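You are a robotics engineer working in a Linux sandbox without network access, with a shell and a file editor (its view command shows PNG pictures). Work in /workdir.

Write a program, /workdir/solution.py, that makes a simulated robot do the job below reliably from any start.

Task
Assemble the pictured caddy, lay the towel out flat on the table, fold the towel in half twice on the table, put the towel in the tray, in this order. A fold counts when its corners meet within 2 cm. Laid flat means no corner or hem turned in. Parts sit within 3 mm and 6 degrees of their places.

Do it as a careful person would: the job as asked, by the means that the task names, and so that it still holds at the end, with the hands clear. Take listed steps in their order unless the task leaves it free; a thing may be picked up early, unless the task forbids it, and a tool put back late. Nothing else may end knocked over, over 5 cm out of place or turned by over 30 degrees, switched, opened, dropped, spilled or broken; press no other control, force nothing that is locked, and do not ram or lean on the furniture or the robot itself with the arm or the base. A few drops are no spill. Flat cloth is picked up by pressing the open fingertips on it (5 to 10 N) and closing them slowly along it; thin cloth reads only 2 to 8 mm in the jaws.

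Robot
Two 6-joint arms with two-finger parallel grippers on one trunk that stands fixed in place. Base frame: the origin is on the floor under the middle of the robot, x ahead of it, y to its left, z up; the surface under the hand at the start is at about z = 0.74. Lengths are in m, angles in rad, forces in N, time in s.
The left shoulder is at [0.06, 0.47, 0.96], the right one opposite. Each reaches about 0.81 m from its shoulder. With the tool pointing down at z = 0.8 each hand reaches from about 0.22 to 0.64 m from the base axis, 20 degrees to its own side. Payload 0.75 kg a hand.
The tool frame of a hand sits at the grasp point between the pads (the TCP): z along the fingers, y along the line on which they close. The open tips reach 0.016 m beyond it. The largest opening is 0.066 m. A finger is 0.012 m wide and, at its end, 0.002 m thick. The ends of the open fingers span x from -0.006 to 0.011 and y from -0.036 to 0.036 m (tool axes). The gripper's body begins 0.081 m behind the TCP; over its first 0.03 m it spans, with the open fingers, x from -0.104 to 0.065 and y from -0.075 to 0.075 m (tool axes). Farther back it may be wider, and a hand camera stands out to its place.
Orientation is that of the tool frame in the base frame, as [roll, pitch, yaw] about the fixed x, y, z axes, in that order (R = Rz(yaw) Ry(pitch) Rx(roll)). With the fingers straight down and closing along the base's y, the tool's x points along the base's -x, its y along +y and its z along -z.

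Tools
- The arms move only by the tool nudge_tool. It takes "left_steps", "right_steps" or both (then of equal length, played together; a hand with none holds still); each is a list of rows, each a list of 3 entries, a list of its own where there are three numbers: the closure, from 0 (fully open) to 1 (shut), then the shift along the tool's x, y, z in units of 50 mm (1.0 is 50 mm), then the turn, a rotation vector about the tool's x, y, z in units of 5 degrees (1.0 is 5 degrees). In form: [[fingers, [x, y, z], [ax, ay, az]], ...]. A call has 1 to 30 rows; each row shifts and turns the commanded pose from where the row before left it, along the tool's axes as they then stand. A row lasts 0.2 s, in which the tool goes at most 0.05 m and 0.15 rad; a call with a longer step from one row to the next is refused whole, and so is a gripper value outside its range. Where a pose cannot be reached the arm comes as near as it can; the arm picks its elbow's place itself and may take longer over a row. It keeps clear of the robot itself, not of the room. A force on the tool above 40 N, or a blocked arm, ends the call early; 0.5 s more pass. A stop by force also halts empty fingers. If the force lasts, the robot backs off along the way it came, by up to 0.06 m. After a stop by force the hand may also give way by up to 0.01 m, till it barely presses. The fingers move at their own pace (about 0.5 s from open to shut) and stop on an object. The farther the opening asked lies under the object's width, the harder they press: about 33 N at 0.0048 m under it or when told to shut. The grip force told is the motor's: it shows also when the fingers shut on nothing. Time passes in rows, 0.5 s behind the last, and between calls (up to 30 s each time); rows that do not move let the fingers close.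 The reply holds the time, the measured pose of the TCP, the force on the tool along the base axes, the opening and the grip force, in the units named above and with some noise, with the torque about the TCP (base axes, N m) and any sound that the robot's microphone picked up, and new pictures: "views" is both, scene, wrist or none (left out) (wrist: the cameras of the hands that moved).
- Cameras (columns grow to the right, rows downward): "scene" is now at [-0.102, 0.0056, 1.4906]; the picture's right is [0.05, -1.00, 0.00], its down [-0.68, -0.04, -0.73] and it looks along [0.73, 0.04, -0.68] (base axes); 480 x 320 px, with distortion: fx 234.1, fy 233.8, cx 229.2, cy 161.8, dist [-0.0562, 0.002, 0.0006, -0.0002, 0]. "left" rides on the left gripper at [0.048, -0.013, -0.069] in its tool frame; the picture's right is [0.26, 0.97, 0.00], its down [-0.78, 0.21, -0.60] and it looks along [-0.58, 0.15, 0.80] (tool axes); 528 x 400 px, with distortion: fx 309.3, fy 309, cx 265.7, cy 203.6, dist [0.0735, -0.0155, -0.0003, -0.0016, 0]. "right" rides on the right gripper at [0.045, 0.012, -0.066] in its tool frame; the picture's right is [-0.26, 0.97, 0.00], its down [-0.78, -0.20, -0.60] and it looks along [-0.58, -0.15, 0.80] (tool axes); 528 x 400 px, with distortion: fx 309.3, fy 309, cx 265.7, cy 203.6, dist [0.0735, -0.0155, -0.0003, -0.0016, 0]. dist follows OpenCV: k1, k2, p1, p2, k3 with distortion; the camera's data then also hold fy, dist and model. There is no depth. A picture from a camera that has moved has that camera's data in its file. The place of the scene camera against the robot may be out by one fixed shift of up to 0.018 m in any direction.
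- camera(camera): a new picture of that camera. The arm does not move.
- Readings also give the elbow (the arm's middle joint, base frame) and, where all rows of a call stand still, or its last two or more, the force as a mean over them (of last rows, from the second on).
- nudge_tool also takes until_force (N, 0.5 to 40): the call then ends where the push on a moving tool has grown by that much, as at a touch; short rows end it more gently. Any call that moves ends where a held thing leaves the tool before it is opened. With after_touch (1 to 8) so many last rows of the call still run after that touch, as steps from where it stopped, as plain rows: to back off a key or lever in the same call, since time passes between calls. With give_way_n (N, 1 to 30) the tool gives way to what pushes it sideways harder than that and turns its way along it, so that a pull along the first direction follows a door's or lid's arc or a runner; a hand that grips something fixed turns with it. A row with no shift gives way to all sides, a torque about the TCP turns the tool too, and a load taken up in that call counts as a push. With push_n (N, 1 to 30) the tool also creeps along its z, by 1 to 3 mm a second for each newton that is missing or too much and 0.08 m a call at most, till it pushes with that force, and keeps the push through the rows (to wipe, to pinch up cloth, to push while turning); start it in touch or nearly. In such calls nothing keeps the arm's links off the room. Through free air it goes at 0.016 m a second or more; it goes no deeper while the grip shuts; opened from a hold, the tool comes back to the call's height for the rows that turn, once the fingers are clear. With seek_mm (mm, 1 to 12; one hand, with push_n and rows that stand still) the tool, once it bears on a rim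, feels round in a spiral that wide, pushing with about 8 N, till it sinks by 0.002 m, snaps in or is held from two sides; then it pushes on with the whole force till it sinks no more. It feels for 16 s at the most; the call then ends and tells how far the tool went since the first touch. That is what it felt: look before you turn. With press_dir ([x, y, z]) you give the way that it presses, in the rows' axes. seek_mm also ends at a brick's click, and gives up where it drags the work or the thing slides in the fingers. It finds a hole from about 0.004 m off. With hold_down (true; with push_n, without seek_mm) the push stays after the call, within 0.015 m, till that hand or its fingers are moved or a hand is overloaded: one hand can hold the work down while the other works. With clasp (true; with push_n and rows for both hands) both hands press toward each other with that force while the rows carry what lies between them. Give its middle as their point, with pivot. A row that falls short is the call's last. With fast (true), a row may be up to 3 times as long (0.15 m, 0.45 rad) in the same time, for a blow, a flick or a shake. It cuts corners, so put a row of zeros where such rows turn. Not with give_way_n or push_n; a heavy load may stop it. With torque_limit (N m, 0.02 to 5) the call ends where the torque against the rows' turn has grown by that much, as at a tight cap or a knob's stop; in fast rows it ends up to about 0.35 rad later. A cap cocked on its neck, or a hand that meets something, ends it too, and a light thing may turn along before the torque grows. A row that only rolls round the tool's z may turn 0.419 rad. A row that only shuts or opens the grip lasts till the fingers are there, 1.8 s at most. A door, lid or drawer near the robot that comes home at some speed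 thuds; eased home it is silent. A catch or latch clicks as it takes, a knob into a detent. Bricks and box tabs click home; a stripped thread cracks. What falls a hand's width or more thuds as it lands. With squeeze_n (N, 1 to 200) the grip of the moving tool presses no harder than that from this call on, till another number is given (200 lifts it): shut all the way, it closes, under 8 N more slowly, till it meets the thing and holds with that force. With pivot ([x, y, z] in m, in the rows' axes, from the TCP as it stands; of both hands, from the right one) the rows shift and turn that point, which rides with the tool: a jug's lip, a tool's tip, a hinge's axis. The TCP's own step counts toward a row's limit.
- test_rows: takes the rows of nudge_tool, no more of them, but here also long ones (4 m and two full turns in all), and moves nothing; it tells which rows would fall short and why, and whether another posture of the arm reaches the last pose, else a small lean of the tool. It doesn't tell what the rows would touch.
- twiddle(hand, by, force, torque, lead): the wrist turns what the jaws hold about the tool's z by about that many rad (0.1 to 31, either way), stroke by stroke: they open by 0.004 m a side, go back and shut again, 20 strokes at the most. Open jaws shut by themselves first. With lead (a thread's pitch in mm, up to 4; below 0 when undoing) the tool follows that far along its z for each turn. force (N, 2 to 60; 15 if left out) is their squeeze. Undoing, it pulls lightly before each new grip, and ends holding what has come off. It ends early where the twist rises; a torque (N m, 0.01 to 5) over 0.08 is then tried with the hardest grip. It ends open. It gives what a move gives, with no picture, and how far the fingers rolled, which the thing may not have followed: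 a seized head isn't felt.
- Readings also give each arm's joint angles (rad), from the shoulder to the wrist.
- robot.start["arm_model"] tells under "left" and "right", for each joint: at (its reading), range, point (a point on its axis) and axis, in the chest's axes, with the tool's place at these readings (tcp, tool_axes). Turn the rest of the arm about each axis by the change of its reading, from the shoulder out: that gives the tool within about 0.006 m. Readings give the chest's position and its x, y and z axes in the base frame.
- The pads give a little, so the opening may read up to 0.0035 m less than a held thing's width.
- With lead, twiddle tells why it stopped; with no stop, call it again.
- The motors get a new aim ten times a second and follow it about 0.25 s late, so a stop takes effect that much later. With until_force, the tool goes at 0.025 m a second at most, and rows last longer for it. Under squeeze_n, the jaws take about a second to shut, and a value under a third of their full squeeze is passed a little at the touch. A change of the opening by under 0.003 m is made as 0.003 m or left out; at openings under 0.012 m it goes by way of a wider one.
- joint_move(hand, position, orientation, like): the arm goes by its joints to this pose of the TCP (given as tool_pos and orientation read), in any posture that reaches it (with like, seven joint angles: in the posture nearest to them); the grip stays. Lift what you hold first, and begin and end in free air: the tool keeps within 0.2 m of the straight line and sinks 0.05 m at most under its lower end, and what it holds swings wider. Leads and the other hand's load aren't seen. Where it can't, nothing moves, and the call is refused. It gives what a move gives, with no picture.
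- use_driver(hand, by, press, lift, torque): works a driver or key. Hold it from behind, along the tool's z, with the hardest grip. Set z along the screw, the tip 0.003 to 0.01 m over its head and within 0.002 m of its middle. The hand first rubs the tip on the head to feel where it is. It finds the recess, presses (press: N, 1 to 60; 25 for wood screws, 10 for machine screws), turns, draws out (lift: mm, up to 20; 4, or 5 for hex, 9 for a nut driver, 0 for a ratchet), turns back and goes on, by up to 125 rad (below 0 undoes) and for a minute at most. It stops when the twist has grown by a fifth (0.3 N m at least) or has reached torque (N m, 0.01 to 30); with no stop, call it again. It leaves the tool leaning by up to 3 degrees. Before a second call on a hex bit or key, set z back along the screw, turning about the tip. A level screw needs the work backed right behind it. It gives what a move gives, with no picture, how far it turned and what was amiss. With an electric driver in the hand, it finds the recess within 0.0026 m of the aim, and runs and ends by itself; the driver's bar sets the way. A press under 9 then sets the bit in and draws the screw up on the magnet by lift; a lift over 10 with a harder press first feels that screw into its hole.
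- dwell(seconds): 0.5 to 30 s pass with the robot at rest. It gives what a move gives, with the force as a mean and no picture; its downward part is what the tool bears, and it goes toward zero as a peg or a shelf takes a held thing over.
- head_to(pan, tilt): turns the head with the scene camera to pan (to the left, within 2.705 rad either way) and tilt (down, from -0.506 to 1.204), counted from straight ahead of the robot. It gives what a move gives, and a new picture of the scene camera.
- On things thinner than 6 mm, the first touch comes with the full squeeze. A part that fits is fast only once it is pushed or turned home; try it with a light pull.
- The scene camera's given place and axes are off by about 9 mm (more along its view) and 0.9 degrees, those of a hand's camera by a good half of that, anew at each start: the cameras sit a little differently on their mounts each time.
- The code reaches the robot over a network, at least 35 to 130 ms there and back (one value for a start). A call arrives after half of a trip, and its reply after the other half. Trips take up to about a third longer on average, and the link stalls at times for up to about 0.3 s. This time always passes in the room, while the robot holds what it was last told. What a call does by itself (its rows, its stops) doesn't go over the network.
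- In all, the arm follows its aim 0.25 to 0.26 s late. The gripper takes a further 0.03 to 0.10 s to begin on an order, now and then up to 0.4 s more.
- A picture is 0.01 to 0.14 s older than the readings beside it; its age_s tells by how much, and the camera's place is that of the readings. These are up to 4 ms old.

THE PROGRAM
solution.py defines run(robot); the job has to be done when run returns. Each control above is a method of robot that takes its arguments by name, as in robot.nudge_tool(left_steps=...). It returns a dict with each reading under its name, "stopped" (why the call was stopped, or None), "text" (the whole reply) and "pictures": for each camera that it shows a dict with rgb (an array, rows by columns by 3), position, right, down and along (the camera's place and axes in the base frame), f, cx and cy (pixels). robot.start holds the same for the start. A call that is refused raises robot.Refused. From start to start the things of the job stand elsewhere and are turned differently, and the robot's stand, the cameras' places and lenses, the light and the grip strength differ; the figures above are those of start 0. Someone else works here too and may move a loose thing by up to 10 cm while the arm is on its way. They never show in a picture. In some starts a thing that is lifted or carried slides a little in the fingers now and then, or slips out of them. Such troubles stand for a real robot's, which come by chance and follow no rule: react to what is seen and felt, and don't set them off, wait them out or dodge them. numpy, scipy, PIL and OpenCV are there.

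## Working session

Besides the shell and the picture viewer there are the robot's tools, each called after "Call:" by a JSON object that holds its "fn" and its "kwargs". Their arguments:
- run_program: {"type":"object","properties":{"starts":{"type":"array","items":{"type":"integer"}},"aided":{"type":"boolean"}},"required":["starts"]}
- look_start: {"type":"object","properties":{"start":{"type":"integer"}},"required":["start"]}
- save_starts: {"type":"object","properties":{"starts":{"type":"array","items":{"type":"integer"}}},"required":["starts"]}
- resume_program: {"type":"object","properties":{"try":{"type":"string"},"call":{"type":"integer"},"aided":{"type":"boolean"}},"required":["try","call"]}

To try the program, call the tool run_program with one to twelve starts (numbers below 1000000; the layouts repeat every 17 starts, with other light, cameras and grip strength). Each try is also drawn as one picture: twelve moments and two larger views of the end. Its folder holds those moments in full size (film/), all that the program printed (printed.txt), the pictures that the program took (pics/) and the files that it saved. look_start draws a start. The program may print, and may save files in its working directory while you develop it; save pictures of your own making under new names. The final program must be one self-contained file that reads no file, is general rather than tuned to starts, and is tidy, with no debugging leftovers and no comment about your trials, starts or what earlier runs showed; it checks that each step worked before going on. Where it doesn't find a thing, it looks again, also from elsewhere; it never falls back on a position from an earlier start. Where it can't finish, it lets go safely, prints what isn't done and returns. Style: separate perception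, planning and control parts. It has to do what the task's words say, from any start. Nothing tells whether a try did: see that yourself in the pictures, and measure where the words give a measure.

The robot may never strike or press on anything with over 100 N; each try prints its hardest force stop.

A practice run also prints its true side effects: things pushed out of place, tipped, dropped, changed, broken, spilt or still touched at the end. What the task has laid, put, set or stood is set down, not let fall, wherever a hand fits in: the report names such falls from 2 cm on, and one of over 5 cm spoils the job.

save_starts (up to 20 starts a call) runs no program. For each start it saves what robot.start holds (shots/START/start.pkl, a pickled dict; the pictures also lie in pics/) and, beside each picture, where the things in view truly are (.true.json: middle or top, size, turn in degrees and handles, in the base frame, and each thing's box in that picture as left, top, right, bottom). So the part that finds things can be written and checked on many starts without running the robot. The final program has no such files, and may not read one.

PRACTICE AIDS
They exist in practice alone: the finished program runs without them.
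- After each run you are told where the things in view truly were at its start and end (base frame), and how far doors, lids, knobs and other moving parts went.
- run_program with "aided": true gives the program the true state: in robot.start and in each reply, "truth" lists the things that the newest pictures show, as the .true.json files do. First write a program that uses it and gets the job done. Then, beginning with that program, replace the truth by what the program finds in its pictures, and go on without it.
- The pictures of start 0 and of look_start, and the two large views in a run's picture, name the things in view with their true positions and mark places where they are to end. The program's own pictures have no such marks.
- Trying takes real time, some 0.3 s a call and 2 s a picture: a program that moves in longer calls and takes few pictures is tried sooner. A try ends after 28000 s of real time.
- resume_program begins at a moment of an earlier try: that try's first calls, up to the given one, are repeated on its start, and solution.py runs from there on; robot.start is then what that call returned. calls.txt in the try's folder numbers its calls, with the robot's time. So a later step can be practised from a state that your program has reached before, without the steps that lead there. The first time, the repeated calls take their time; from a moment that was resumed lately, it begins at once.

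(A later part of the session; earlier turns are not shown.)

```bash
cd /workdir; ls runs/002_start0 runs/002_start0/*/; cat runs/002_start0/calls.txt | cut -c1-200; grep -v -E "^(chest|head|right_elbow|left_elbow|right_grip|left_grip)" runs/002_start0/printed.txt | cut -c1-400 | head -120
```

```text
runs/002_start0:
calls.txt
film
film.png
pics
printed.txt
solution.py

runs/002_start0/film/:
00_0s.png
01_0s.png
02_5s.png
03_5s.png
04_12s.png
05_12s.png
06_17s.png
07_17s.png
08_18s.png
09_18s.png
10_18s.png
11_18s.png

runs/002_start0/pics/:
000_left.json
000_left.png
000_right.json
000_right.png
000_scene.json
000_scene.png
002_right.json
002_right.png
004_right.json
004_right.png
007_right.json
007_right.png
009_right.json
009_right.png
011_right.json
011_right.png
013_right.json
013_right.png
016_left.json
016_left.png
021_left.json
021_left.png
024_scene.json
024_scene.png
1 1.9 s joint_move
2 2.0 s camera
3 3.2 s joint_move
4 3.3 s camera
5 5.3 s joint_move
6 5.5 s camera
7 6.9 s joint_move
8 7.0 s camera
9 8.3 s joint_move
10 8.4 s camera
11 9.9 s joint_move
12 10.1 s camera
13 11.7 s joint_move
14 11.8 s camera
15 12.7 s nudge_tool
16 13.6 s nudge_tool
17 14.4 s nudge_tool
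18 15.3 s nudge_tool
19 16.9 s nudge_tool
20 17.1 s test_rows
21 18.4 s head_to
/workdir/runs/002_start0 ['.link', 'solution.py', 'printed.txt', 'pics'] 3.13.15 (main, Aug  5 2026, 12:25:43) [GCC 15.3.0] 2
['Refused', '_answer', '_n', 'start']
dict_keys(['stopped', 'text', 't', 'left_tool_pos', 'left_orientation', 'left_ft_force', 'left_torque', 'left_grip_width', 'left_gripper_force', 'left_joint angles', 'left_elbow', 'right_tool_pos', 'right_orientation', 'right_ft_force', 'right_torque', 'right_grip_width', 'right_gripper_force', 'right_joint angles', 'right_elbow', 'chest position', 'chest axes', 'head pan, tilt', 'truth', 'picture
[{'name': 'sink caddy', 'centre': [0.32, -0.445, 0.751], 'size': [0.164, 0.076, 0.022], 'yaw': -92.0, 'tilt': 0, 'foot_top_z': [0.74, 0.762]}, {'name': 'soap grid', 'centre': [0.445, -0.431, 0.758], 'size': [0.08, 0.056, 0.02], 'yaw': -84.0, 'tilt': 0, 'foot_top_z': [0.748, 0.768]}, {'name': 'brush cup', 'centre': [0.457, -0.567, 0.773], 'size': [0.052, 0.052, 0.05], 'yaw': 96.0, 'tilt': 0, 'foot_
JM right [0.48, -0.27, 0.98] t: 1.9
left_tool_pos: [0.2862, 0.0449, 1.039]
left_orientation: [3.126, -0.009, 3.14]
left_ft_force: [-6.0, 11.0, -6.9]
left_torque: [-0.23, -0.08, 0.0]
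left_joint angles: [1.082, 0.464, 0.0, 0.984, 0.002, 1.712, 1.079]
right_tool_pos: [0.4786, -0.2689, 0.9785]
right_orientation: [-3.138, 0.59, -3.04]
right_ft_force: [1.3, 0.8, 5.5]
right_torque: [-0.11, 0.18, -0.11]
right_joint angles: [0.553, 0.079, 0.0, 1.868, -0.396, 0.695, 0.695]
taken dict_keys(['stopped', 'text', 'taken', 'truth', 'pictures'])
JM right [0.56, -0.27, 0.95] t: 3.2
left_tool_pos: [0.2862, 0.0448, 1.0392]
left_orientation: [3.126, -0.009, 3.14]
left_ft_force: [-5.6, 11.3, -5.7]
left_torque: [-0.21, -0.07, 0.01]
left_joint angles: [1.082, 0.464, 0.0, 0.983, 0.002, 1.712, 1.079]
right_tool_pos: [0.5539, -0.2713, 0.9409]
right_orientation: [-3.128, 0.574, -3.037]
right_ft_force: [-11.3, -4.7, -0.2]
right_torque: [-0.16, 0.21, -0.1]
right_joint angles: [0.457, 0.33, 0.0, 1.637, -0.332, 0.661, 0.565]
JM right [0.4, -0.45, 0.93] t: 5.3
left_tool_pos: [0.2863, 0.0446, 1.0395]
left_orientation: [3.128, -0.009, 3.14]
left_ft_force: [-0.1, 0.7, -0.1]
left_torque: [0.07, 0.08, -0.02]
left_joint angles: [1.082, 0.464, 0.0, 0.981, 0.002, 1.714, 1.079]
right_tool_pos: [0.3972, -0.4497, 0.9254]
right_orientation: [-3.135, -0.512, 3.138]
right_ft_force: [-12.9, -0.1, -1.9]
right_torque: [-0.03, -0.26, 0.0]
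right_joint angles: [0.049, 0.358, 0.0, 1.627, 0.019, 1.669, 0.047]
JM right [0.3, -0.45, 0.85] t: 6.9
left_tool_pos: [0.2863, 0.0446, 1.0394]
left_orientation: [3.128, -0.009, 3.14]
left_ft_force: [-0.6, 1.0, -0.3]
left_torque: [0.05, 0.05, 0.01]
left_joint angles: [1.082, 0.464, 0.0, 0.981, 0.002, 1.714, 1.079]
right_tool_pos: [0.2986, -0.4509, 0.8431]
right_orientation: [-3.136, -0.531, 3.135]
right_ft_force: [11.4, -1.1, -4.6]
right_torque: [-0.07, 0.18, 0.05]
right_joint angles: [0.058, 0.262, 0.0, 2.128, 0.03, 1.285, 0.045]
JM right [0.45, -0.45, 0.85] t: 8.3
left_tool_pos: [0.2863, 0.0446, 1.0394]
left_orientation: [3.128, -0.009, 3.14]
left_ft_force: [-0.6, 1.3, 0.4]
left_torque: [0.06, 0.09, 0.0]
left_joint angles: [1.082, 0.464, 0.0, 0.983, 0.002, 1.714, 1.079]
right_tool_pos: [0.4422, -0.4488, 0.8456]
right_orientation: [3.138, -0.028, -3.138]
right_ft_force: [-11.4, 0.1, 1.7]
right_torque: [0.06, 0.26, -0.04]
right_joint angles: [0.052, 0.314, 0.0, 1.906, 0.007, 0.949, 0.045]
JM right [0.55, -0.6, 0.85] t: 9.9
left_tool_pos: [0.2863, 0.0445, 1.0393]
left_orientation: [3.128, -0.009, 3.14]
left_ft_force: [-0.9, 1.1, -0.2]
left_torque: [0.08, 0.06, 0.02]
left_joint angles: [1.082, 0.464, 0.0, 0.983, 0.002, 1.712, 1.079]
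right_tool_pos: [0.5451, -0.5974, 0.8423]
right_orientation: [3.138, -0.018, 3.138]
right_ft_force: [-15.2, 3.5, -0.5]
right_torque: [0.01, -0.26, -0.05]
right_joint angles: [-0.257, 0.654, 0.0, 1.326, -0.002, 1.178, -0.253]
JM left [0.45, 0.25, 0.98] t: 11.7
left_tool_pos: [0.4481, 0.25, 0.9735]
left_orientation: [3.123, -0.51, -3.135]
left_ft_force: [-18.9, 8.5, -4.4]
left_torque: [0.01, -0.23, 0.09]
left_joint angles: [0.431, 0.679, 0.0, 0.92, 0.211, 2.011, 0.476]
right_tool_pos: [0.5464, -0.5975, 0.843]
right_orientation: [3.14, -0.016, 3.138]
right_ft_force: [-15.8, 3.3, 0.5]
right_torque: [-0.06, -0.31, -0.04]
right_joint angles: [-0.257, 0.656, 0.0, 1.321, -0.002, 1.182, -0.253]
t: 12.7
left_tool_pos: [0.4485, 0.2503, 0.9736]
left_orientation: [3.128, -0.513, -3.136]
left_ft_force: [-13.5, 5.3, -1.6]
left_mean force: [-12.75, 5.0, -1.86]
left_torque: [0.06, -0.08, 0.05]
left_joint angles: [0.428, 0.679, 0.0, 0.918, 0.216, 2.012, 0.475]
right_tool_pos: [0.5465, -0.5977, 0.8431]
right_orientation: [3.14, -0.014, 3.138]
right_ft_force: [-13.1, 3.4, 0.0]
right_mean force: [-13.61, 3.67, 0.37]
right_torque: [-0.04, -0.24, -0.05]
right_joint angles: [-0.257, 0.656, 0.0, 1.319, -0.002, 1.182, -0.253]
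left joints allow a turn about the tool's z of: [3.491, -2.443]
t: 13.6
left_tool_pos: [0.4486, 0.2503, 0.9736]
left_orientation: [3.128, -0.513, -3.136]
left_ft_force: [-12.1, 5.0, -2.4]
left_mean force: [-11.96, 4.63, -2.07]
left_torque: [0.11, -0.13, 0.05]
left_joint angles: [0.428, 0.681, 0.0, 0.918, 0.216, 2.012, 0.475]
right_tool_pos: [0.5467, -0.5978, 0.8432]
right_orientation: [3.14, -0.014, 3.138]
right_ft_force: [-12.8, 4.4, 0.6]
right_mean force: [-12.37, 3.38, 0.33]
right_torque: [-0.01, -0.26, -0.05]
right_joint angles: [-0.257, 0.656, 0.0, 1.319, -0.002, 1.182, -0.253]
left joints allow a turn about the tool's z of: [3.491, -2.443]
t: 14.4
left_tool_pos: [0.4488, 0.2505, 0.9736]
left_orientation: [3.128, -0.513, -3.136]
left_ft_force: [-11.9, 5.2, -2.1]
left_mean force: [-11.67, 4.69, -2.11]
left_torque: [0.01, -0.08, 0.03]
left_joint angles: [0.428, 0.681, 0.0, 0.918, 0.216, 2.012, 0.475]
right_tool_pos: [0.5468, -0.5978, 0.8433]
right_orientation: [3.14, -0.014, 3.138]
right_ft_force: [-11.3, 3.6, 0.1]
```

```bash
cd /workdir; cat > dev/mont.py <<'EOF'
import sys, cv2, numpy as np, os
def mont(files, out, cols=3, scale=1.0, labels=None):
    ims=[cv2.imread(f) if isinstance(f,str) else f for f in files]
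    H=max(i.shape[0] for i in ims); W=max(i.shape[1] for i in ims)
    o=[]
    for k,(f,im) in enumerate(zip(files,ims)):
        c=np.zeros((H,W,3),np.uint8); c[:im.shape[0],:im.shape[1]]=im if im.ndim==3 else im[...,None]
        c=cv2.resize(c,None,fx=scale,fy=scale,interpolation=cv2.INTER_CUBIC if scale>1 else cv2.INTER_AREA)
        lab=labels[k] if labels else (os.path.basename(f)[:-4] if isinstance(f,str) else str(k))
        cv2.putText(c,lab,(3,14),0,0.5,(255,0,255),1); o.append(c)
    while len(o)%cols: o.append(np.zeros_like(o[0]))
    cv2.imwrite(out,np.vstack([np.hstack(o[i:i+cols]) for i in range(0,len(o),cols)]))
if __name__=='__main__':
    mont(sys.argv[4:],sys.argv[1],int(sys.argv[2]),float(sys.argv[3]))
EOF
cd runs/002_start0/pics; python3 /workdir/dev/mont.py /workdir/view/a.png 1 2 002_right.png 004_right.png;  python3 /workdir/dev/mont.py /workdir/view/b.png 3 1 007_right.png 009_right.png 011_right.png 013_right.png 016_left.png 021_left.png
```

```text
(no output)
```

View /workdir/view/a.png

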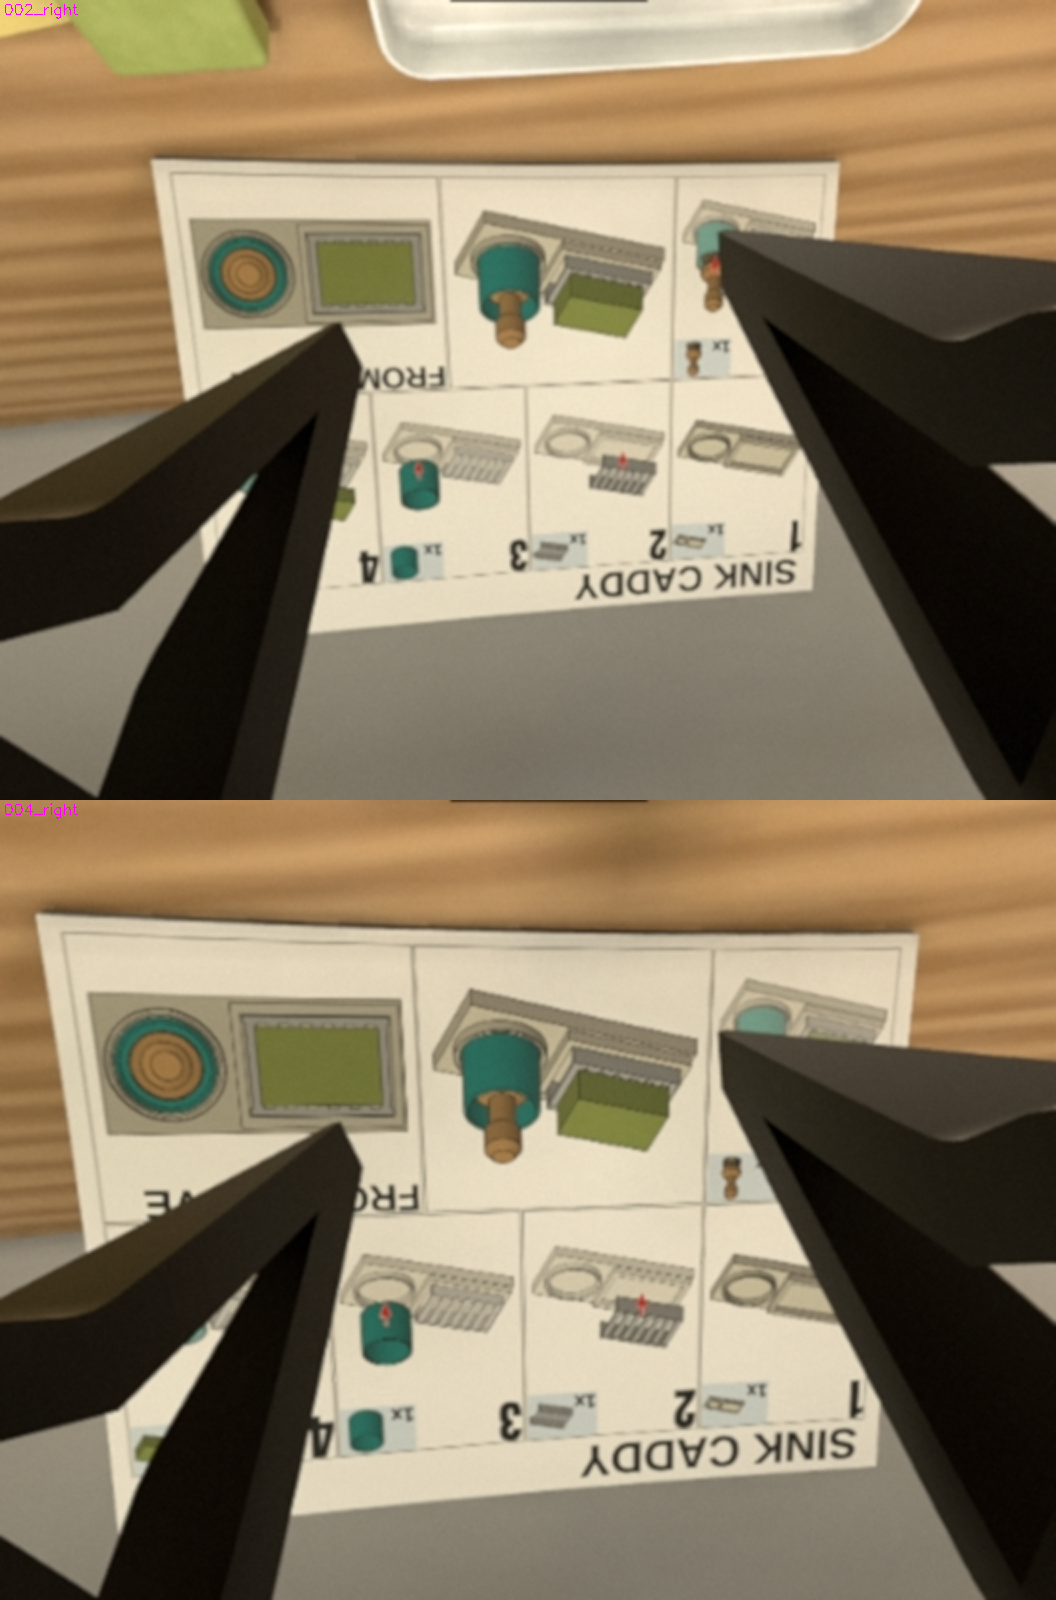

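View /workdir/view/b.png

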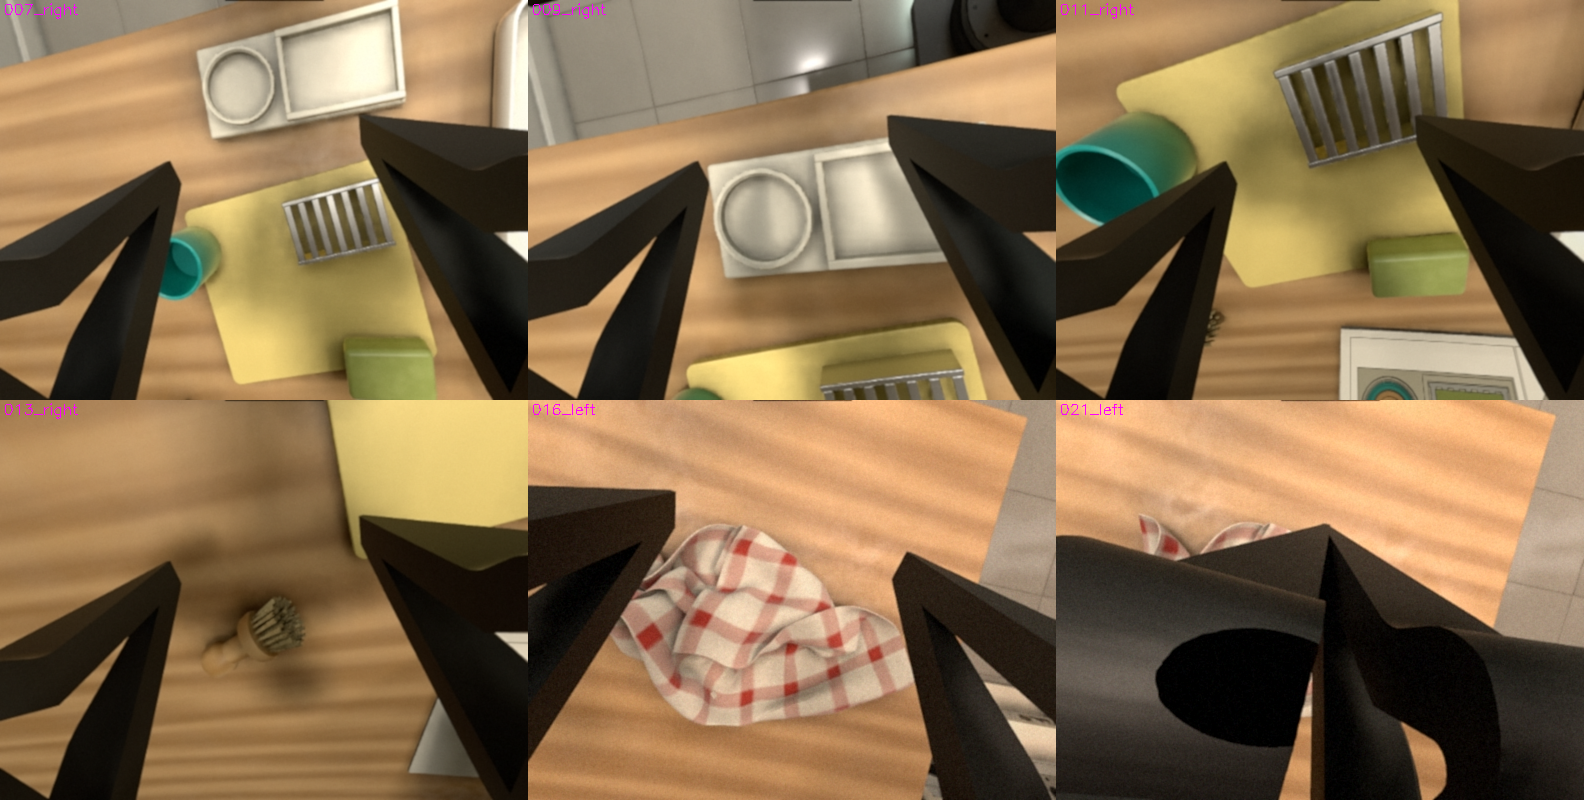

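```bash
cd /workdir
cat > dev/x.py <<'EOF'
# exploration helpers
import numpy as np, pickle, time
from scipy.spatial.transform import Rotation as Rot
np.set_printoptions(precision=4,suppress=True,linewidth=200)
def rz(a): return Rot.from_euler('z',a).as_matrix()
def ry(a): return Rot.from_euler('y',a).as_matrix()
def rx(a): return Rot.from_euler('x',a).as_matrix()
DOWN=np.diag([-1.,1,-1])
def Rdown(yaw=0, pitch=0, roll=0): return rz(yaw)@ry(pitch)@rx(roll)@DOWN
class Log:
    def __init__(s,robot):
        s.r=robot; s.Refused=robot.Refused; s.start=robot.start; s.log=[('start',{},robot.start)]; s.last=dict(robot.start)
    def __getattr__(s,n):
        def f(**k):
            t=time.time(); r=getattr(s.r,n)(**k); r['wall']=time.time()-t
            s.log.append((n,k,r)); s.last.update(r); return r
        return f
    def save(s): pickle.dump(s.log,open('log.pkl','wb'))
class H:
    def __init__(s,robot,n):
        s.r=robot; s.n=n; s.g=0.; s.sync()
    def sync(s): s.cp,s.cR=s.p,s.R
    @property
    def p(s): return np.array(s.r.last[s.n+'_tool_pos'])
    @property
    def R(s): return Rot.from_euler('xyz',s.r.last[s.n+'_orientation']).as_matrix()
    @property
    def F(s): return np.array(s.r.last[s.n+'_ft_force'])
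    @property
    def w(s): return s.r.last[s.n+'_grip_width']
    def jm(s,p,R,**k):
        try:
            r=s.r.joint_move(hand=s.n,position=[float(v) for v in p],orientation=list(Rot.from_matrix(R).as_euler('xyz')),**k)
            s.cp,s.cR=np.array(p,float),R; return r
        except s.r.Refused as e: print('refused',p,e)
    def rows(s,p,R=None,n=None,step=.04,g=None,rstep=.12):
        R=s.cR if R is None else R; p=np.array(p,float)
        rv=Rot.from_matrix(s.cR.T@R).as_rotvec()
        if n is None: n=max(1,int(np.ceil(max(np.linalg.norm(p-s.cp)/step,np.linalg.norm(rv)/rstep))))
        if g is not None: s.g=g
        out=[]; d=(p-s.cp)/n
        for i in range(n):
            out.append([float(s.g),list(s.cR.T@d/.05),list(rv/n/np.radians(5))])
            s.cR=s.cR@Rot.from_rotvec(rv/n).as_matrix()
        s.cp=p; return out
    def do(s,rows,**k):
        for i in range(0,len(rows),30):
            r=s.r.nudge_tool(**{s.n+'_steps':rows[i:i+30]},**k)
            if r['stopped']: print('  stopped:',r['stopped']); s.sync(); break
        return r
    def go(s,p,R=None,n=None,step=.04,g=None,**k): return s.do(s.rows(p,R,n,step,g),**k)
    def settle(s,p,R,n=2):
        for i in range(n): s.go(s.cp+(p-s.p),R@s.R.T@s.cR)
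    def grip(s,g,n=1,**k):
        s.g=g; return s.do([[float(g),[0,0,0],[0,0,0]]]*n,**k)
    def pic(s): return s.r.camera(camera=s.n)
    def err(s): return f"e={(s.p-s.cp)*1000} r={np.degrees(Rot.from_matrix(s.R@s.cR.T).as_rotvec())} F={s.F}"
EOF
cat > solution.py <<'EOF'
import sys; sys.path.insert(0,'/workdir/dev')
from x import *
def run(robot):
    robot=Log(robot)
    try: main(robot)
    finally: robot.save()
def main(robot):
    np.set_printoptions(precision=1)
    r=H(robot,'right')
    r.jm([.33,-.45,.85],Rdown(0)); print(r.err())
    for i in range(3): robot.dwell(seconds=2); print('dwell',r.err())
    for ax in range(3):
        for sg in (1,-1):
            o=[]
            p0=r.p
            for i in range(6):
                r.go(r.cp+sg*.002*np.eye(3)[ax]); o.append((r.p-p0)*1000)
            print(ax,sg,*o,r.err())
    T={t['name']:t for t in robot.start['truth']}
    c=np.array(T['sink caddy']['centre'])
    rng=np.random.default_rng(0)
    def look(tgt,yaw,pitch,d,roll=0):
        R=Rdown(yaw,pitch,roll)
        cam=np.array([.045,.012,-.066]); al=np.array([-.42,-.12,.9]); al/=np.linalg.norm(al)
        p=tgt-R@(cam+al*d)
        if r.jm(p,R): r.pic()
    for yaw in (0,1.57,-1.57,.8,-.8,2.5):
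        for pitch,d in ((0,.2),(.45,.22),(0,.3)):
            look(c,yaw,pitch,d)
    for n in ('soap grid','brush cup','olive soap','pot brush'):
        c=np.array(T[n]['centre'])
        for yaw in (0,1.57,-1.57):
            look(c,yaw,-.3 if n=='pot brush' and yaw==0 else 0,.17)
    r.jm([.33,-.65,.85],Rdown(0))
    for x,y in ((.33,-.65),(.45,-.7),(.55,-.75)):
        r.go([x,y,.80]); r.settle(np.array([x,y,.775]),Rdown(0)); print(r.p*1000,r.err())
        o=r.go(r.cp+[0,0,-.04],n=10,until_force=4); print(r.p*1000,r.F, o['text'][-300:] if x==.33 else ''); r.pic()
        r.go(r.p+[0,0,.05]); print(r.err())
    print([(n,round(x.get('wall',0),2)) for n,k,x in robot.log][-20:])
EOF
```

```text
(no output)
```

Call:
{"fn": "run_program", "kwargs": {"starts": [0], "aided": true}}

```text
start 0: the program ran to its end; ended at 125 s after 117 calls; force stops 0; side effects: none; picture: runs/003_start0/film.png
truly, at the start (base frame, m): sink caddy middle [0.32, -0.445, 0.751], turned -92.0 degrees; soap grid middle [0.445, -0.431, 0.758], turned -84.0 degrees; brush cup middle [0.457, -0.567, 0.773], turned 96.0 degrees; olive soap middle [0.575, -0.41, 0.76], turned -93.0 degrees; pot brush middle [0.642, -0.639, 0.756], turned 52.0 degrees; towel middle [0.507, 0.237, 0.761], its own corners [[0.552, 0.225, 0.741], [0.433, 0.115, 0.752], [0.53, 0.194, 0.797], [0.53, 0.418, 0.741]], 25% lying open; table top [0.645, -0.41, 0.74], turned 90.0 degrees; towel tray top [0.474, -0.194, 0.744], turned -96.0 degrees; tray middle [0.474, -0.194, 0.754], turned -96.0 degrees; yellow soap board middle [0.496, -0.469, 0.744], turned -84.0 degrees
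truly, at the end (base frame, m): sink caddy middle [0.32, -0.445, 0.751], turned -92.0 degrees; soap grid middle [0.445, -0.431, 0.758], turned -84.0 degrees; brush cup middle [0.457, -0.567, 0.773], turned 96.0 degrees; olive soap middle [0.575, -0.41, 0.76], turned -93.0 degrees; pot brush middle [0.642, -0.639, 0.756], turned 52.0 degrees; towel middle [0.507, 0.237, 0.761], its own corners [[0.552, 0.225, 0.741], [0.433, 0.115, 0.752], [0.53, 0.194, 0.797], [0.53, 0.418, 0.741]], 25% lying open; table top [0.645, -0.41, 0.74], turned 90.0 degrees; towel tray top [0.474, -0.194, 0.744], turned -96.0 degrees; yellow soap board middle [0.496, -0.469, 0.744], turned -84.0 degrees; tray middle [0.474, -0.194, 0.754], turned -96.0 degrees
5.4 -0.5] [-1.8  7.6 -0.5] [-2.1  9.1 -0.2] [-2.4 11.2 -0.4] e=[-4.  -1.2 -7. ] r=[-0.1  1.5 -0. ] F=[ 5.5  0.1 -3. ]
1 -1 [ 0.1 -0.3  0. ] [ 0.3 -1.8  0.2] [ 0.5 -4.4  0.2] [ 0.5 -5.8  0.1] [ 0.6 -8.1  0.1] [  0.6 -10.3   0.2] e=[-3.4  0.5 -6.8] r=[ 0.   1.5 -0. ] F=[ 8.6  1.6 -3.2]
2 1 [ 0.  -0.4  1.2] [-1.5 -0.6  2.7] [-1.9 -1.   4.3] [-3.1 -0.7  5.7] [-3.5 -0.9  7.1] [-4.3 -0.8  9.1] e=[-7.7 -0.3 -9.7] r=[-0.1  2.   0. ] F=[ 0.2 -0.4 -7.7]
2 -1 [0.3 0.  0.3] [2.8 0.1 0.5] [4.5 0.  0.4] [5.9 0.  0.3] [ 7.   0.4 -0.7] [ 7.7  0.5 -1.8] e=[0.  0.2 0.5] r=[ 0.1  0.2 -0. ] F=[ 1.2 -0.1  4.1]
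refused [ 0.6 -0.7  0.8] it found no way there; nothing moved
refused [ 0.7 -0.6  0.8] it found no way there; nothing moved
[ 329.6 -650.   772.5] e=[-0.9  0.4 -1.9] r=[0.3 0.2 0.3] F=[ 3.9 -2.4  3.5]
  stopped: stopped in row 7 (right hand): the force on the tool changed by as much as was asked; the commanded pose now lies on the row's line, as far along as the tool got
[ 329.4 -649.7  755.9] [-0.1  0.8  0.1] 2.443]
chest position: [-0.0, 0.0002, 0.96]
chest axes: [[1.0, 0.0, 0.0], [0.0, 1.0, 0.0], [0.0, 0.0, 1.0]]
head pan, tilt: [0.054, 0.754]
stopped in row 7 (right hand): the force on the tool changed by as much as was asked; the commanded pose now lies on the row's line, as far along as the tool got
e=[-6.   2.8 -6.9] r=[ 0.5  1.1 -0. ] F=[ 1.8 -1.7 -6.6]
[ 451.8 -698.9  774.6] e=[-4.5  2.9 -1. ] r=[ 0.3  1.1 -0. ] F=[-6.6  4.6  1.6]
  stopped: stopped in row 8 (right hand): the force on the tool changed by as much as was asked; the commanded pose now lies on the row's line, as far along as the tool got
[ 452.7 -699.7  755.8] [-5.7  3.2 -0.2] 
e=[ -5.2   2.5 -13.7] r=[ 0.8  1.4 -0. ] F=[-2.7  1.2 -6.5]
[ 551.7 -750.1  773.5] e=[ 2.1 -1.7  5.7] r=[-0.3 -0.7 -0.3] F=[ 6.3 -4.1  2.3]
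  stopped: stopped in row 6 (right hand): the force on the tool changed by as much as was asked; the commanded pose now lies on the row's line, as far along as the tool got
[ 552.2 -750.4  756. ] [15.8 -9.7  0.4] 
e=[ -5.    2.5 -14.5] r=[ 0.7  1.2 -0.1] F=[ 3.5 -2.1 -5.4]
[('camera', 1.2), ('joint_move', 2.65), ('nudge_tool', 1.52), ('nudge_tool', 1.92), ('nudge_tool', 1.27), ('nudge_tool', 2.8), ('camera', 1.09), ('nudge_tool', 1.37), ('nudge_tool', 1.69), ('nudge_tool', 1.42), ('nudge_tool', 1.28), ('nudge_tool', 2.68), ('camera', 1.05), ('nudge_tool', 1.55), ('nudge_tool', 1.62), ('nudge_tool', 1.79), ('nudge_tool', 1.23), ('nudge_tool', 2.24), ('camera', 1.22), ('nudge_tool', 1.51)]
```

```bash
cd /workdir; head -9 runs/003_start0/printed.txt; cd runs/003_start0/pics; ls *right.png | wc -l; python3 /workdir/dev/mont.py /workdir/view/a.png 6 0.62 $(ls *right.png | tail -n +2)
```

```text
e=[-1.3  1.4 -6. ] r=[-0.   1.4  0. ] F=[ 9.4  0.5 -2.1]
dwell e=[-2.7  0.5 -6.6] r=[-0.   1.5 -0.1] F=[ 9.6  1.9 -2.6]
dwell e=[-3.1  0.4 -6.6] r=[-0.   1.5 -0.1] F=[ 7.9  0.7 -2.7]
dwell e=[-3.5  0.1 -6.7] r=[-0.   1.5 -0.1] F=[ 7.2  1.2 -3. ]
0 1 [0. 0. 0.] [0.3 0.  0.1] [3.4 0.2 1.9] [6.1 0.2 3.5] [8.3 0.2 4.2] [9.9 0.1 4.4] e=[-5.6  0.2 -2.3] r=[0.  0.6 0. ] F=[-10.3  -1.6  -0.4]
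0 -1 [0.3 0.  0.1] [0.2 0.  0.1] [-1.9 -0.2 -1.2] [-5.  -0.2 -3. ] [-6.3 -0.4 -3.6] [-8.  -0.6 -4.3] e=[-1.6 -0.4 -6.6] r=[ 0.   1.5 -0. ] F=[10.7  1.2 -2.7]
1 1 [-0.9  1.5 -0.5] [-1.2  3.2 -0.6] [-1.6  5.4 -0.5] [-1.8  7.6 -0.5] [-2.1  9.1 -0.2] [-2.4 11.2 -0.4] e=[-4.  -1.2 -7. ] r=[-0.1  1.5 -0. ] F=[ 5.5  0.1 -3. ]
1 -1 [ 0.1 -0.3  0. ] [ 0.3 -1.8  0.2] [ 0.5 -4.4  0.2] [ 0.5 -5.8  0.1] [ 0.6 -8.1  0.1] [  0.6 -10.3   0.2] e=[-3.4  0.5 -6.8] r=[ 0.   1.5 -0. ] F=[ 8.6  1.6 -3.2]
2 1 [ 0.  -0.4  1.2] [-1.5 -0.6  2.7] [-1.9 -1.   4.3] [-3.1 -0.7  5.7] [-3.5 -0.9  7.1] [-4.3 -0.8  9.1] e=[-7.7 -0.3 -9.7] r=[-0.1  2.   0. ] F=[ 0.2 -0.4 -7.7]
32
```

View /workdir/view/a.png

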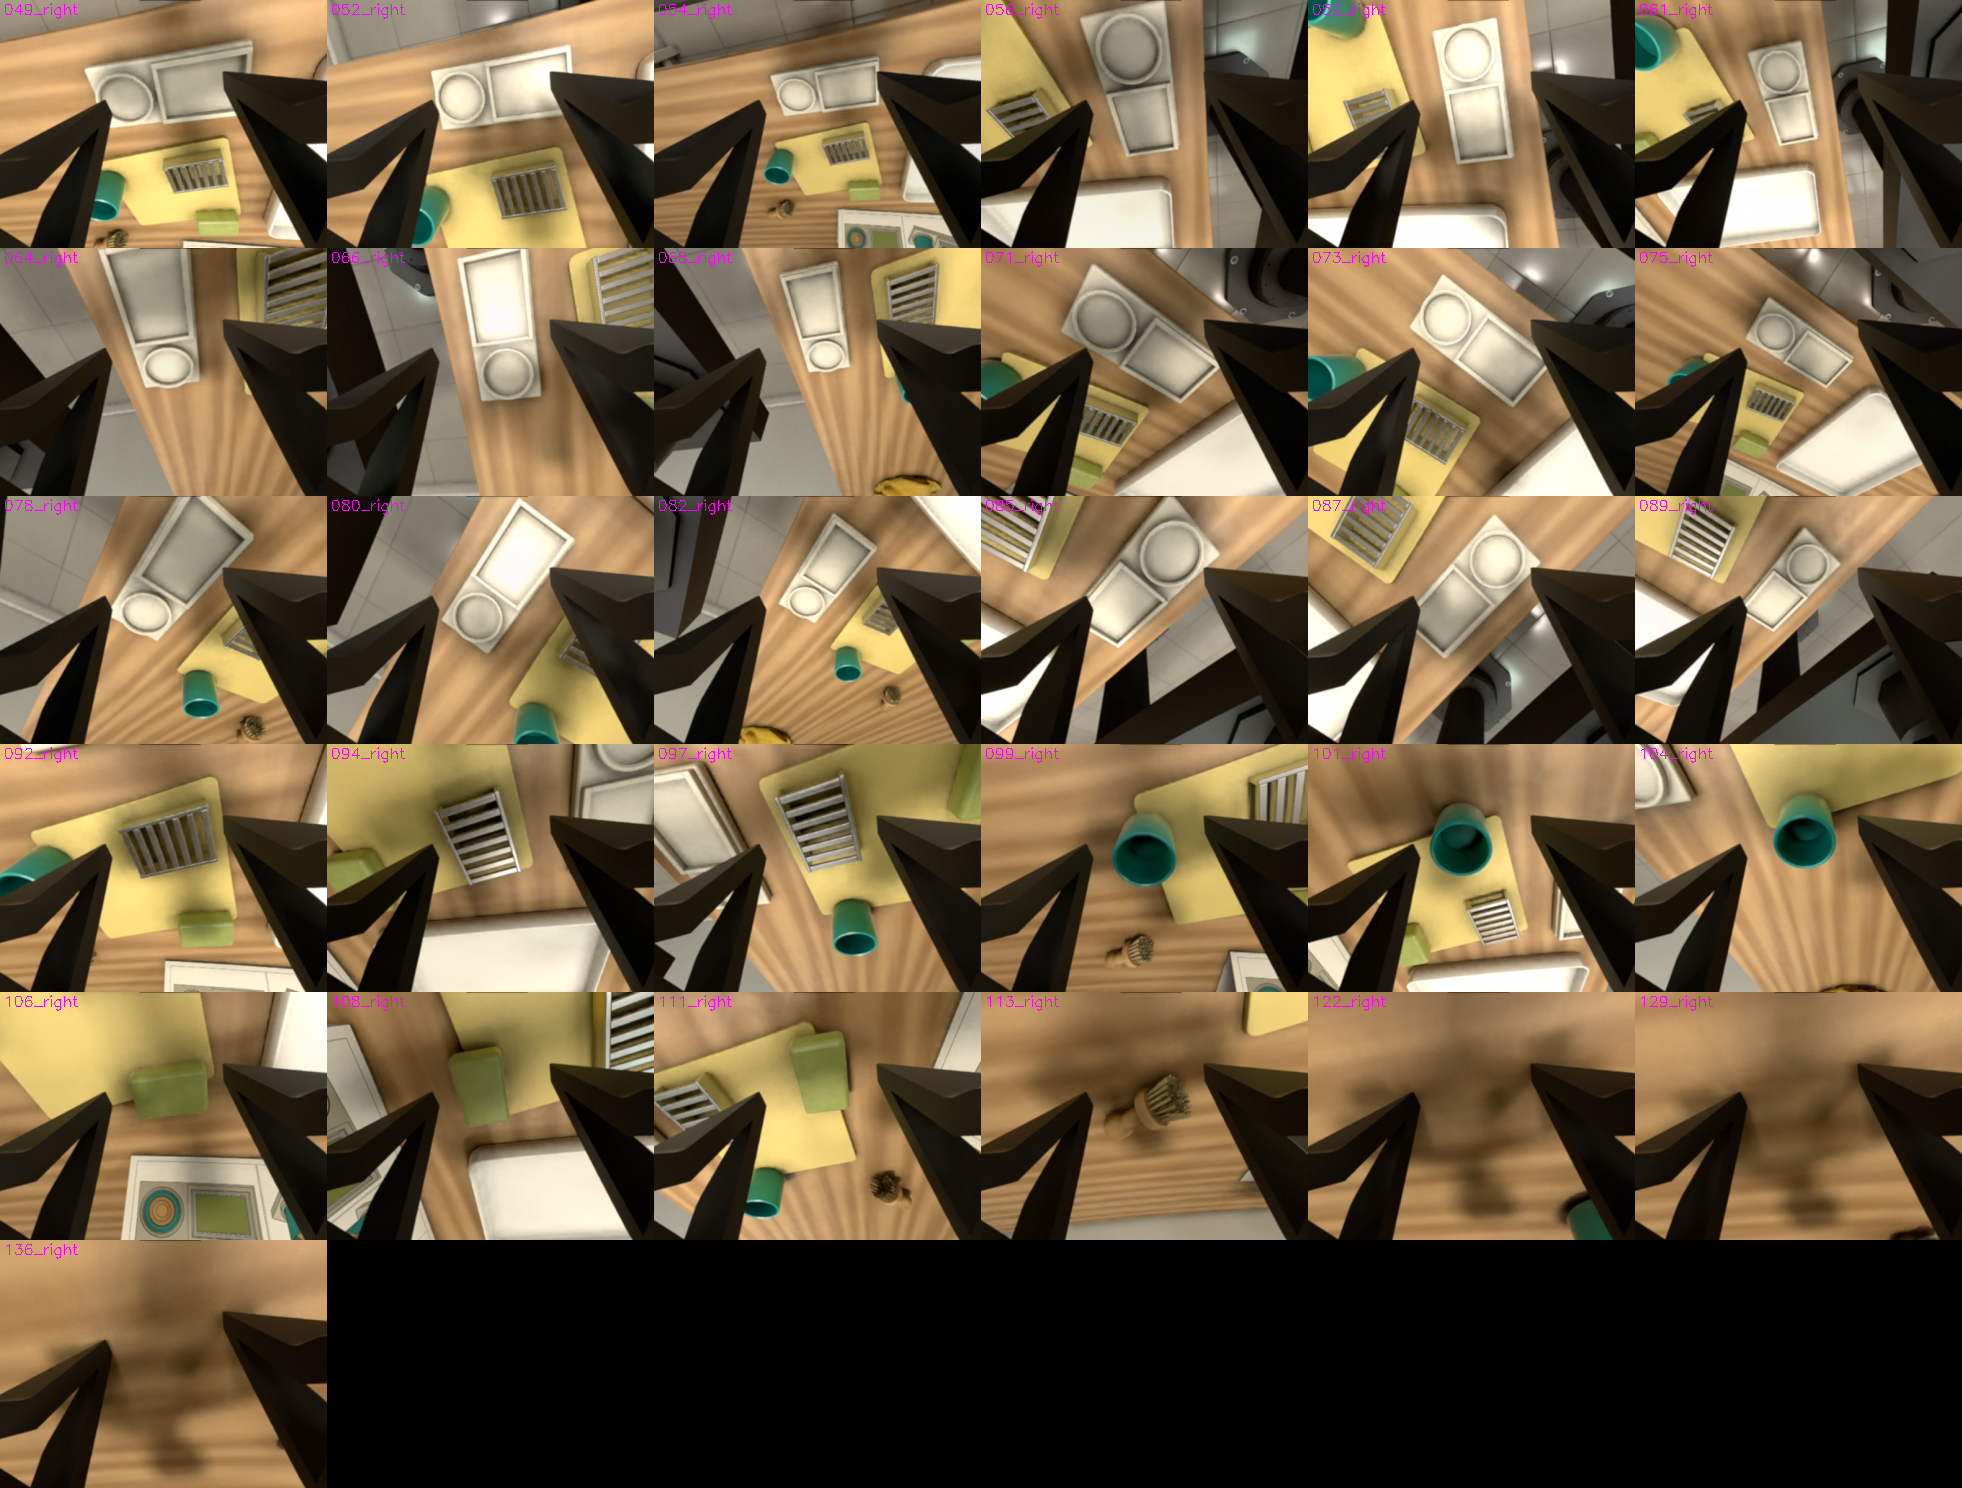

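```bash
cd /workdir; cat > dev/g.py <<'EOF'
import numpy as np, cv2, pickle, json
from scipy.spatial.transform import Rotation as Rot
from x import rz,ry,rx
from mont import mont
class Cam:
    def __init__(s,d):
        s.p=np.array(d['position'],float); R=np.array([d['right'],d['down'],d['along']],float).T
        u,_,v=np.linalg.svd(R); s.R=u@v; s.d=d; s.rgb=d.get('rgb')
        s.K=np.array([[d['f'],0,d['cx']],[0,d['fy'],d['cy']],[0,0,1]]); s.dist=np.array(d['dist'],float)
    def proj(s,P):
        c=(np.asarray(P,float).reshape(-1,3)-s.p)@s.R
        x=c[:,0]/np.maximum(c[:,2],1e-3); y=c[:,1]/np.maximum(c[:,2],1e-3); r=x*x+y*y; k1,k2,p1,p2,k3=s.dist
        rr=np.minimum(r,2.5); f=1+k1*rr+k2*rr*rr
        return np.c_[(x*f+2*p1*x*y+p2*(r+2*x*x))*s.K[0,0]+s.K[0,2],(y*f+p1*(r+2*y*y)+2*p2*x*y)*s.K[1,1]+s.K[1,2]]
    def rays(s,uv):
        n=cv2.undistortPoints(np.asarray(uv,float).reshape(-1,1,2),s.K,s.dist).reshape(-1,2)
        return np.c_[n,np.ones(len(n))]@s.R.T
    def onz(s,uv,z):
        r=s.rays(uv); return s.p+r*((z-s.p[2])/r[:,2])[:,None]
def pics(run,name=None):
    L=pickle.load(open(f'/workdir/runs/{run}/log.pkl','rb')); st={}; out=[]
    for n,k,r in L:
        st={**st,**r}
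        for c,d in r.get('pictures',{}).items():
            if name in (None,c): cam=Cam(d); cam.st=st; cam.name=c; out.append(cam)
    return out
def boxedges(c,size,yaw):
    s=np.array(size)/2; V=np.array([[x,y,z] for x in(-1,1) for y in(-1,1) for z in(-1,1)])*s@rz(yaw).T+c
    return [np.linspace(V[i],V[j],8) for i in range(8) for j in range(i) if (i^j) in (1,2,4)]
def draw(im,cam,lines,col=(0,0,255),sc=1):
    for l in lines:
        if (((l-cam.p)@cam.R)[:,2]<.02).any(): continue
        cv2.polylines(im,[np.round(((cam.proj(l)+.5)*sc-.5)*16).astype(np.int32)],False,col,1,cv2.LINE_AA,4)
def bgr(c,sc=1): return cv2.resize(np.ascontiguousarray(c.rgb[...,::-1]),None,fx=sc,fy=sc,interpolation=cv2.INTER_CUBIC)
EOF
cd dev; python3 -c "
from g import *
P=pics('003_start0','right')
T=P[0].st['truth']; o=[]
for c in [P[i] for i in (1,4,5,7,8,17,20,23,26)]:
    im=bgr(c)
    for t in T:
        if 'centre' in t and 'size' in t and t['tilt']<5: draw(im,c,boxedges(np.array(t['centre']),t['size'],np.radians(t['yaw'])))
    o.append(im)
mont(o,'../view/a.png',3)
"
```

```text
(no output)
```

View /workdir/view/a.png

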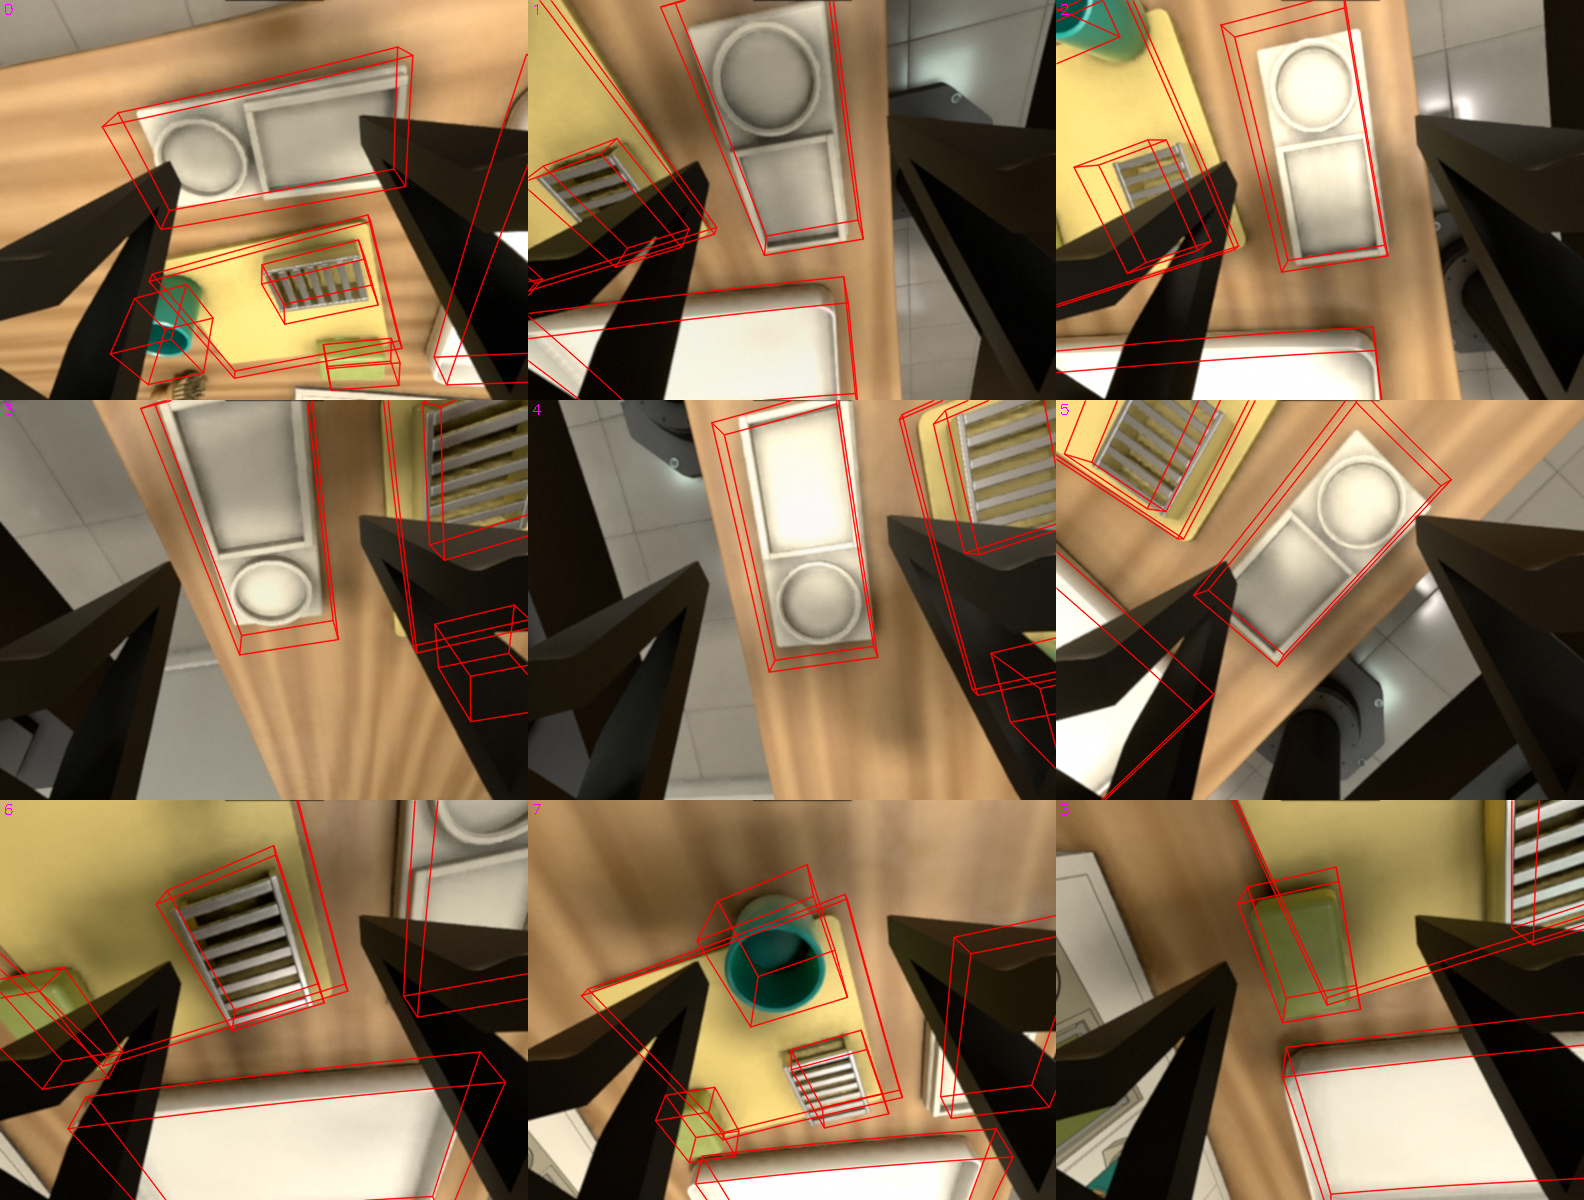

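```bash
cd /workdir; cat > solution.py <<'EOF'
import sys; sys.path.insert(0,'/workdir/dev')
from x import *
def run(robot):
    robot=Log(robot)
    try: main(robot)
    finally: robot.save()
def main(robot):
    np.set_printoptions(precision=1)
    r=H(robot,'right')
    T={t['name']:t for t in robot.start['truth']}
    def look(tgt,yaw,pitch,d,roll=0):
        R=Rdown(yaw,pitch,roll)
        cam=np.array([.045,.012,-.066]); al=np.array([-.45,-.12,.88]); al/=np.linalg.norm(al)
        p=tgt-R@(cam+al*d)
        if r.jm(p+[0,0,.06],R):
            r.go(p); r.pic(); r.go(p+[0,0,.06])
    c=np.array(T['sink caddy']['centre'])
    look(c,0,-.6,.24); look(c,1.3,-.6,.24); look(c,.7,-.5,.2); look(c,-1.2,-.4,.2); look(c,1.57,.3,.2); look(c+[0,.04,0],1.57,.3,.14); look(c+[0,-.04,0],1.57,.3,.14)
    c=np.array(T['soap grid']['centre'])
    look(c,0,-.5,.17); look(c,-.8,-.4,.17); look(c,-1.5,-.4,.17); look(c,-1.5,.3,.14)
    c=np.array(T['pot brush']['centre'])
    look(c,0,-.5,.17); look(c,.8,-.5,.17); look(c,0,0,.17); look(c,0,-.8,.17)
    c=np.array(T['brush cup']['centre'])
    look(c,0,-.5,.17); look(c,0,.3,.17)
    c=np.array(T['olive soap']['centre'])
    look(c,-1.2,-.3,.15)
EOF
```

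```text
(no output)
```

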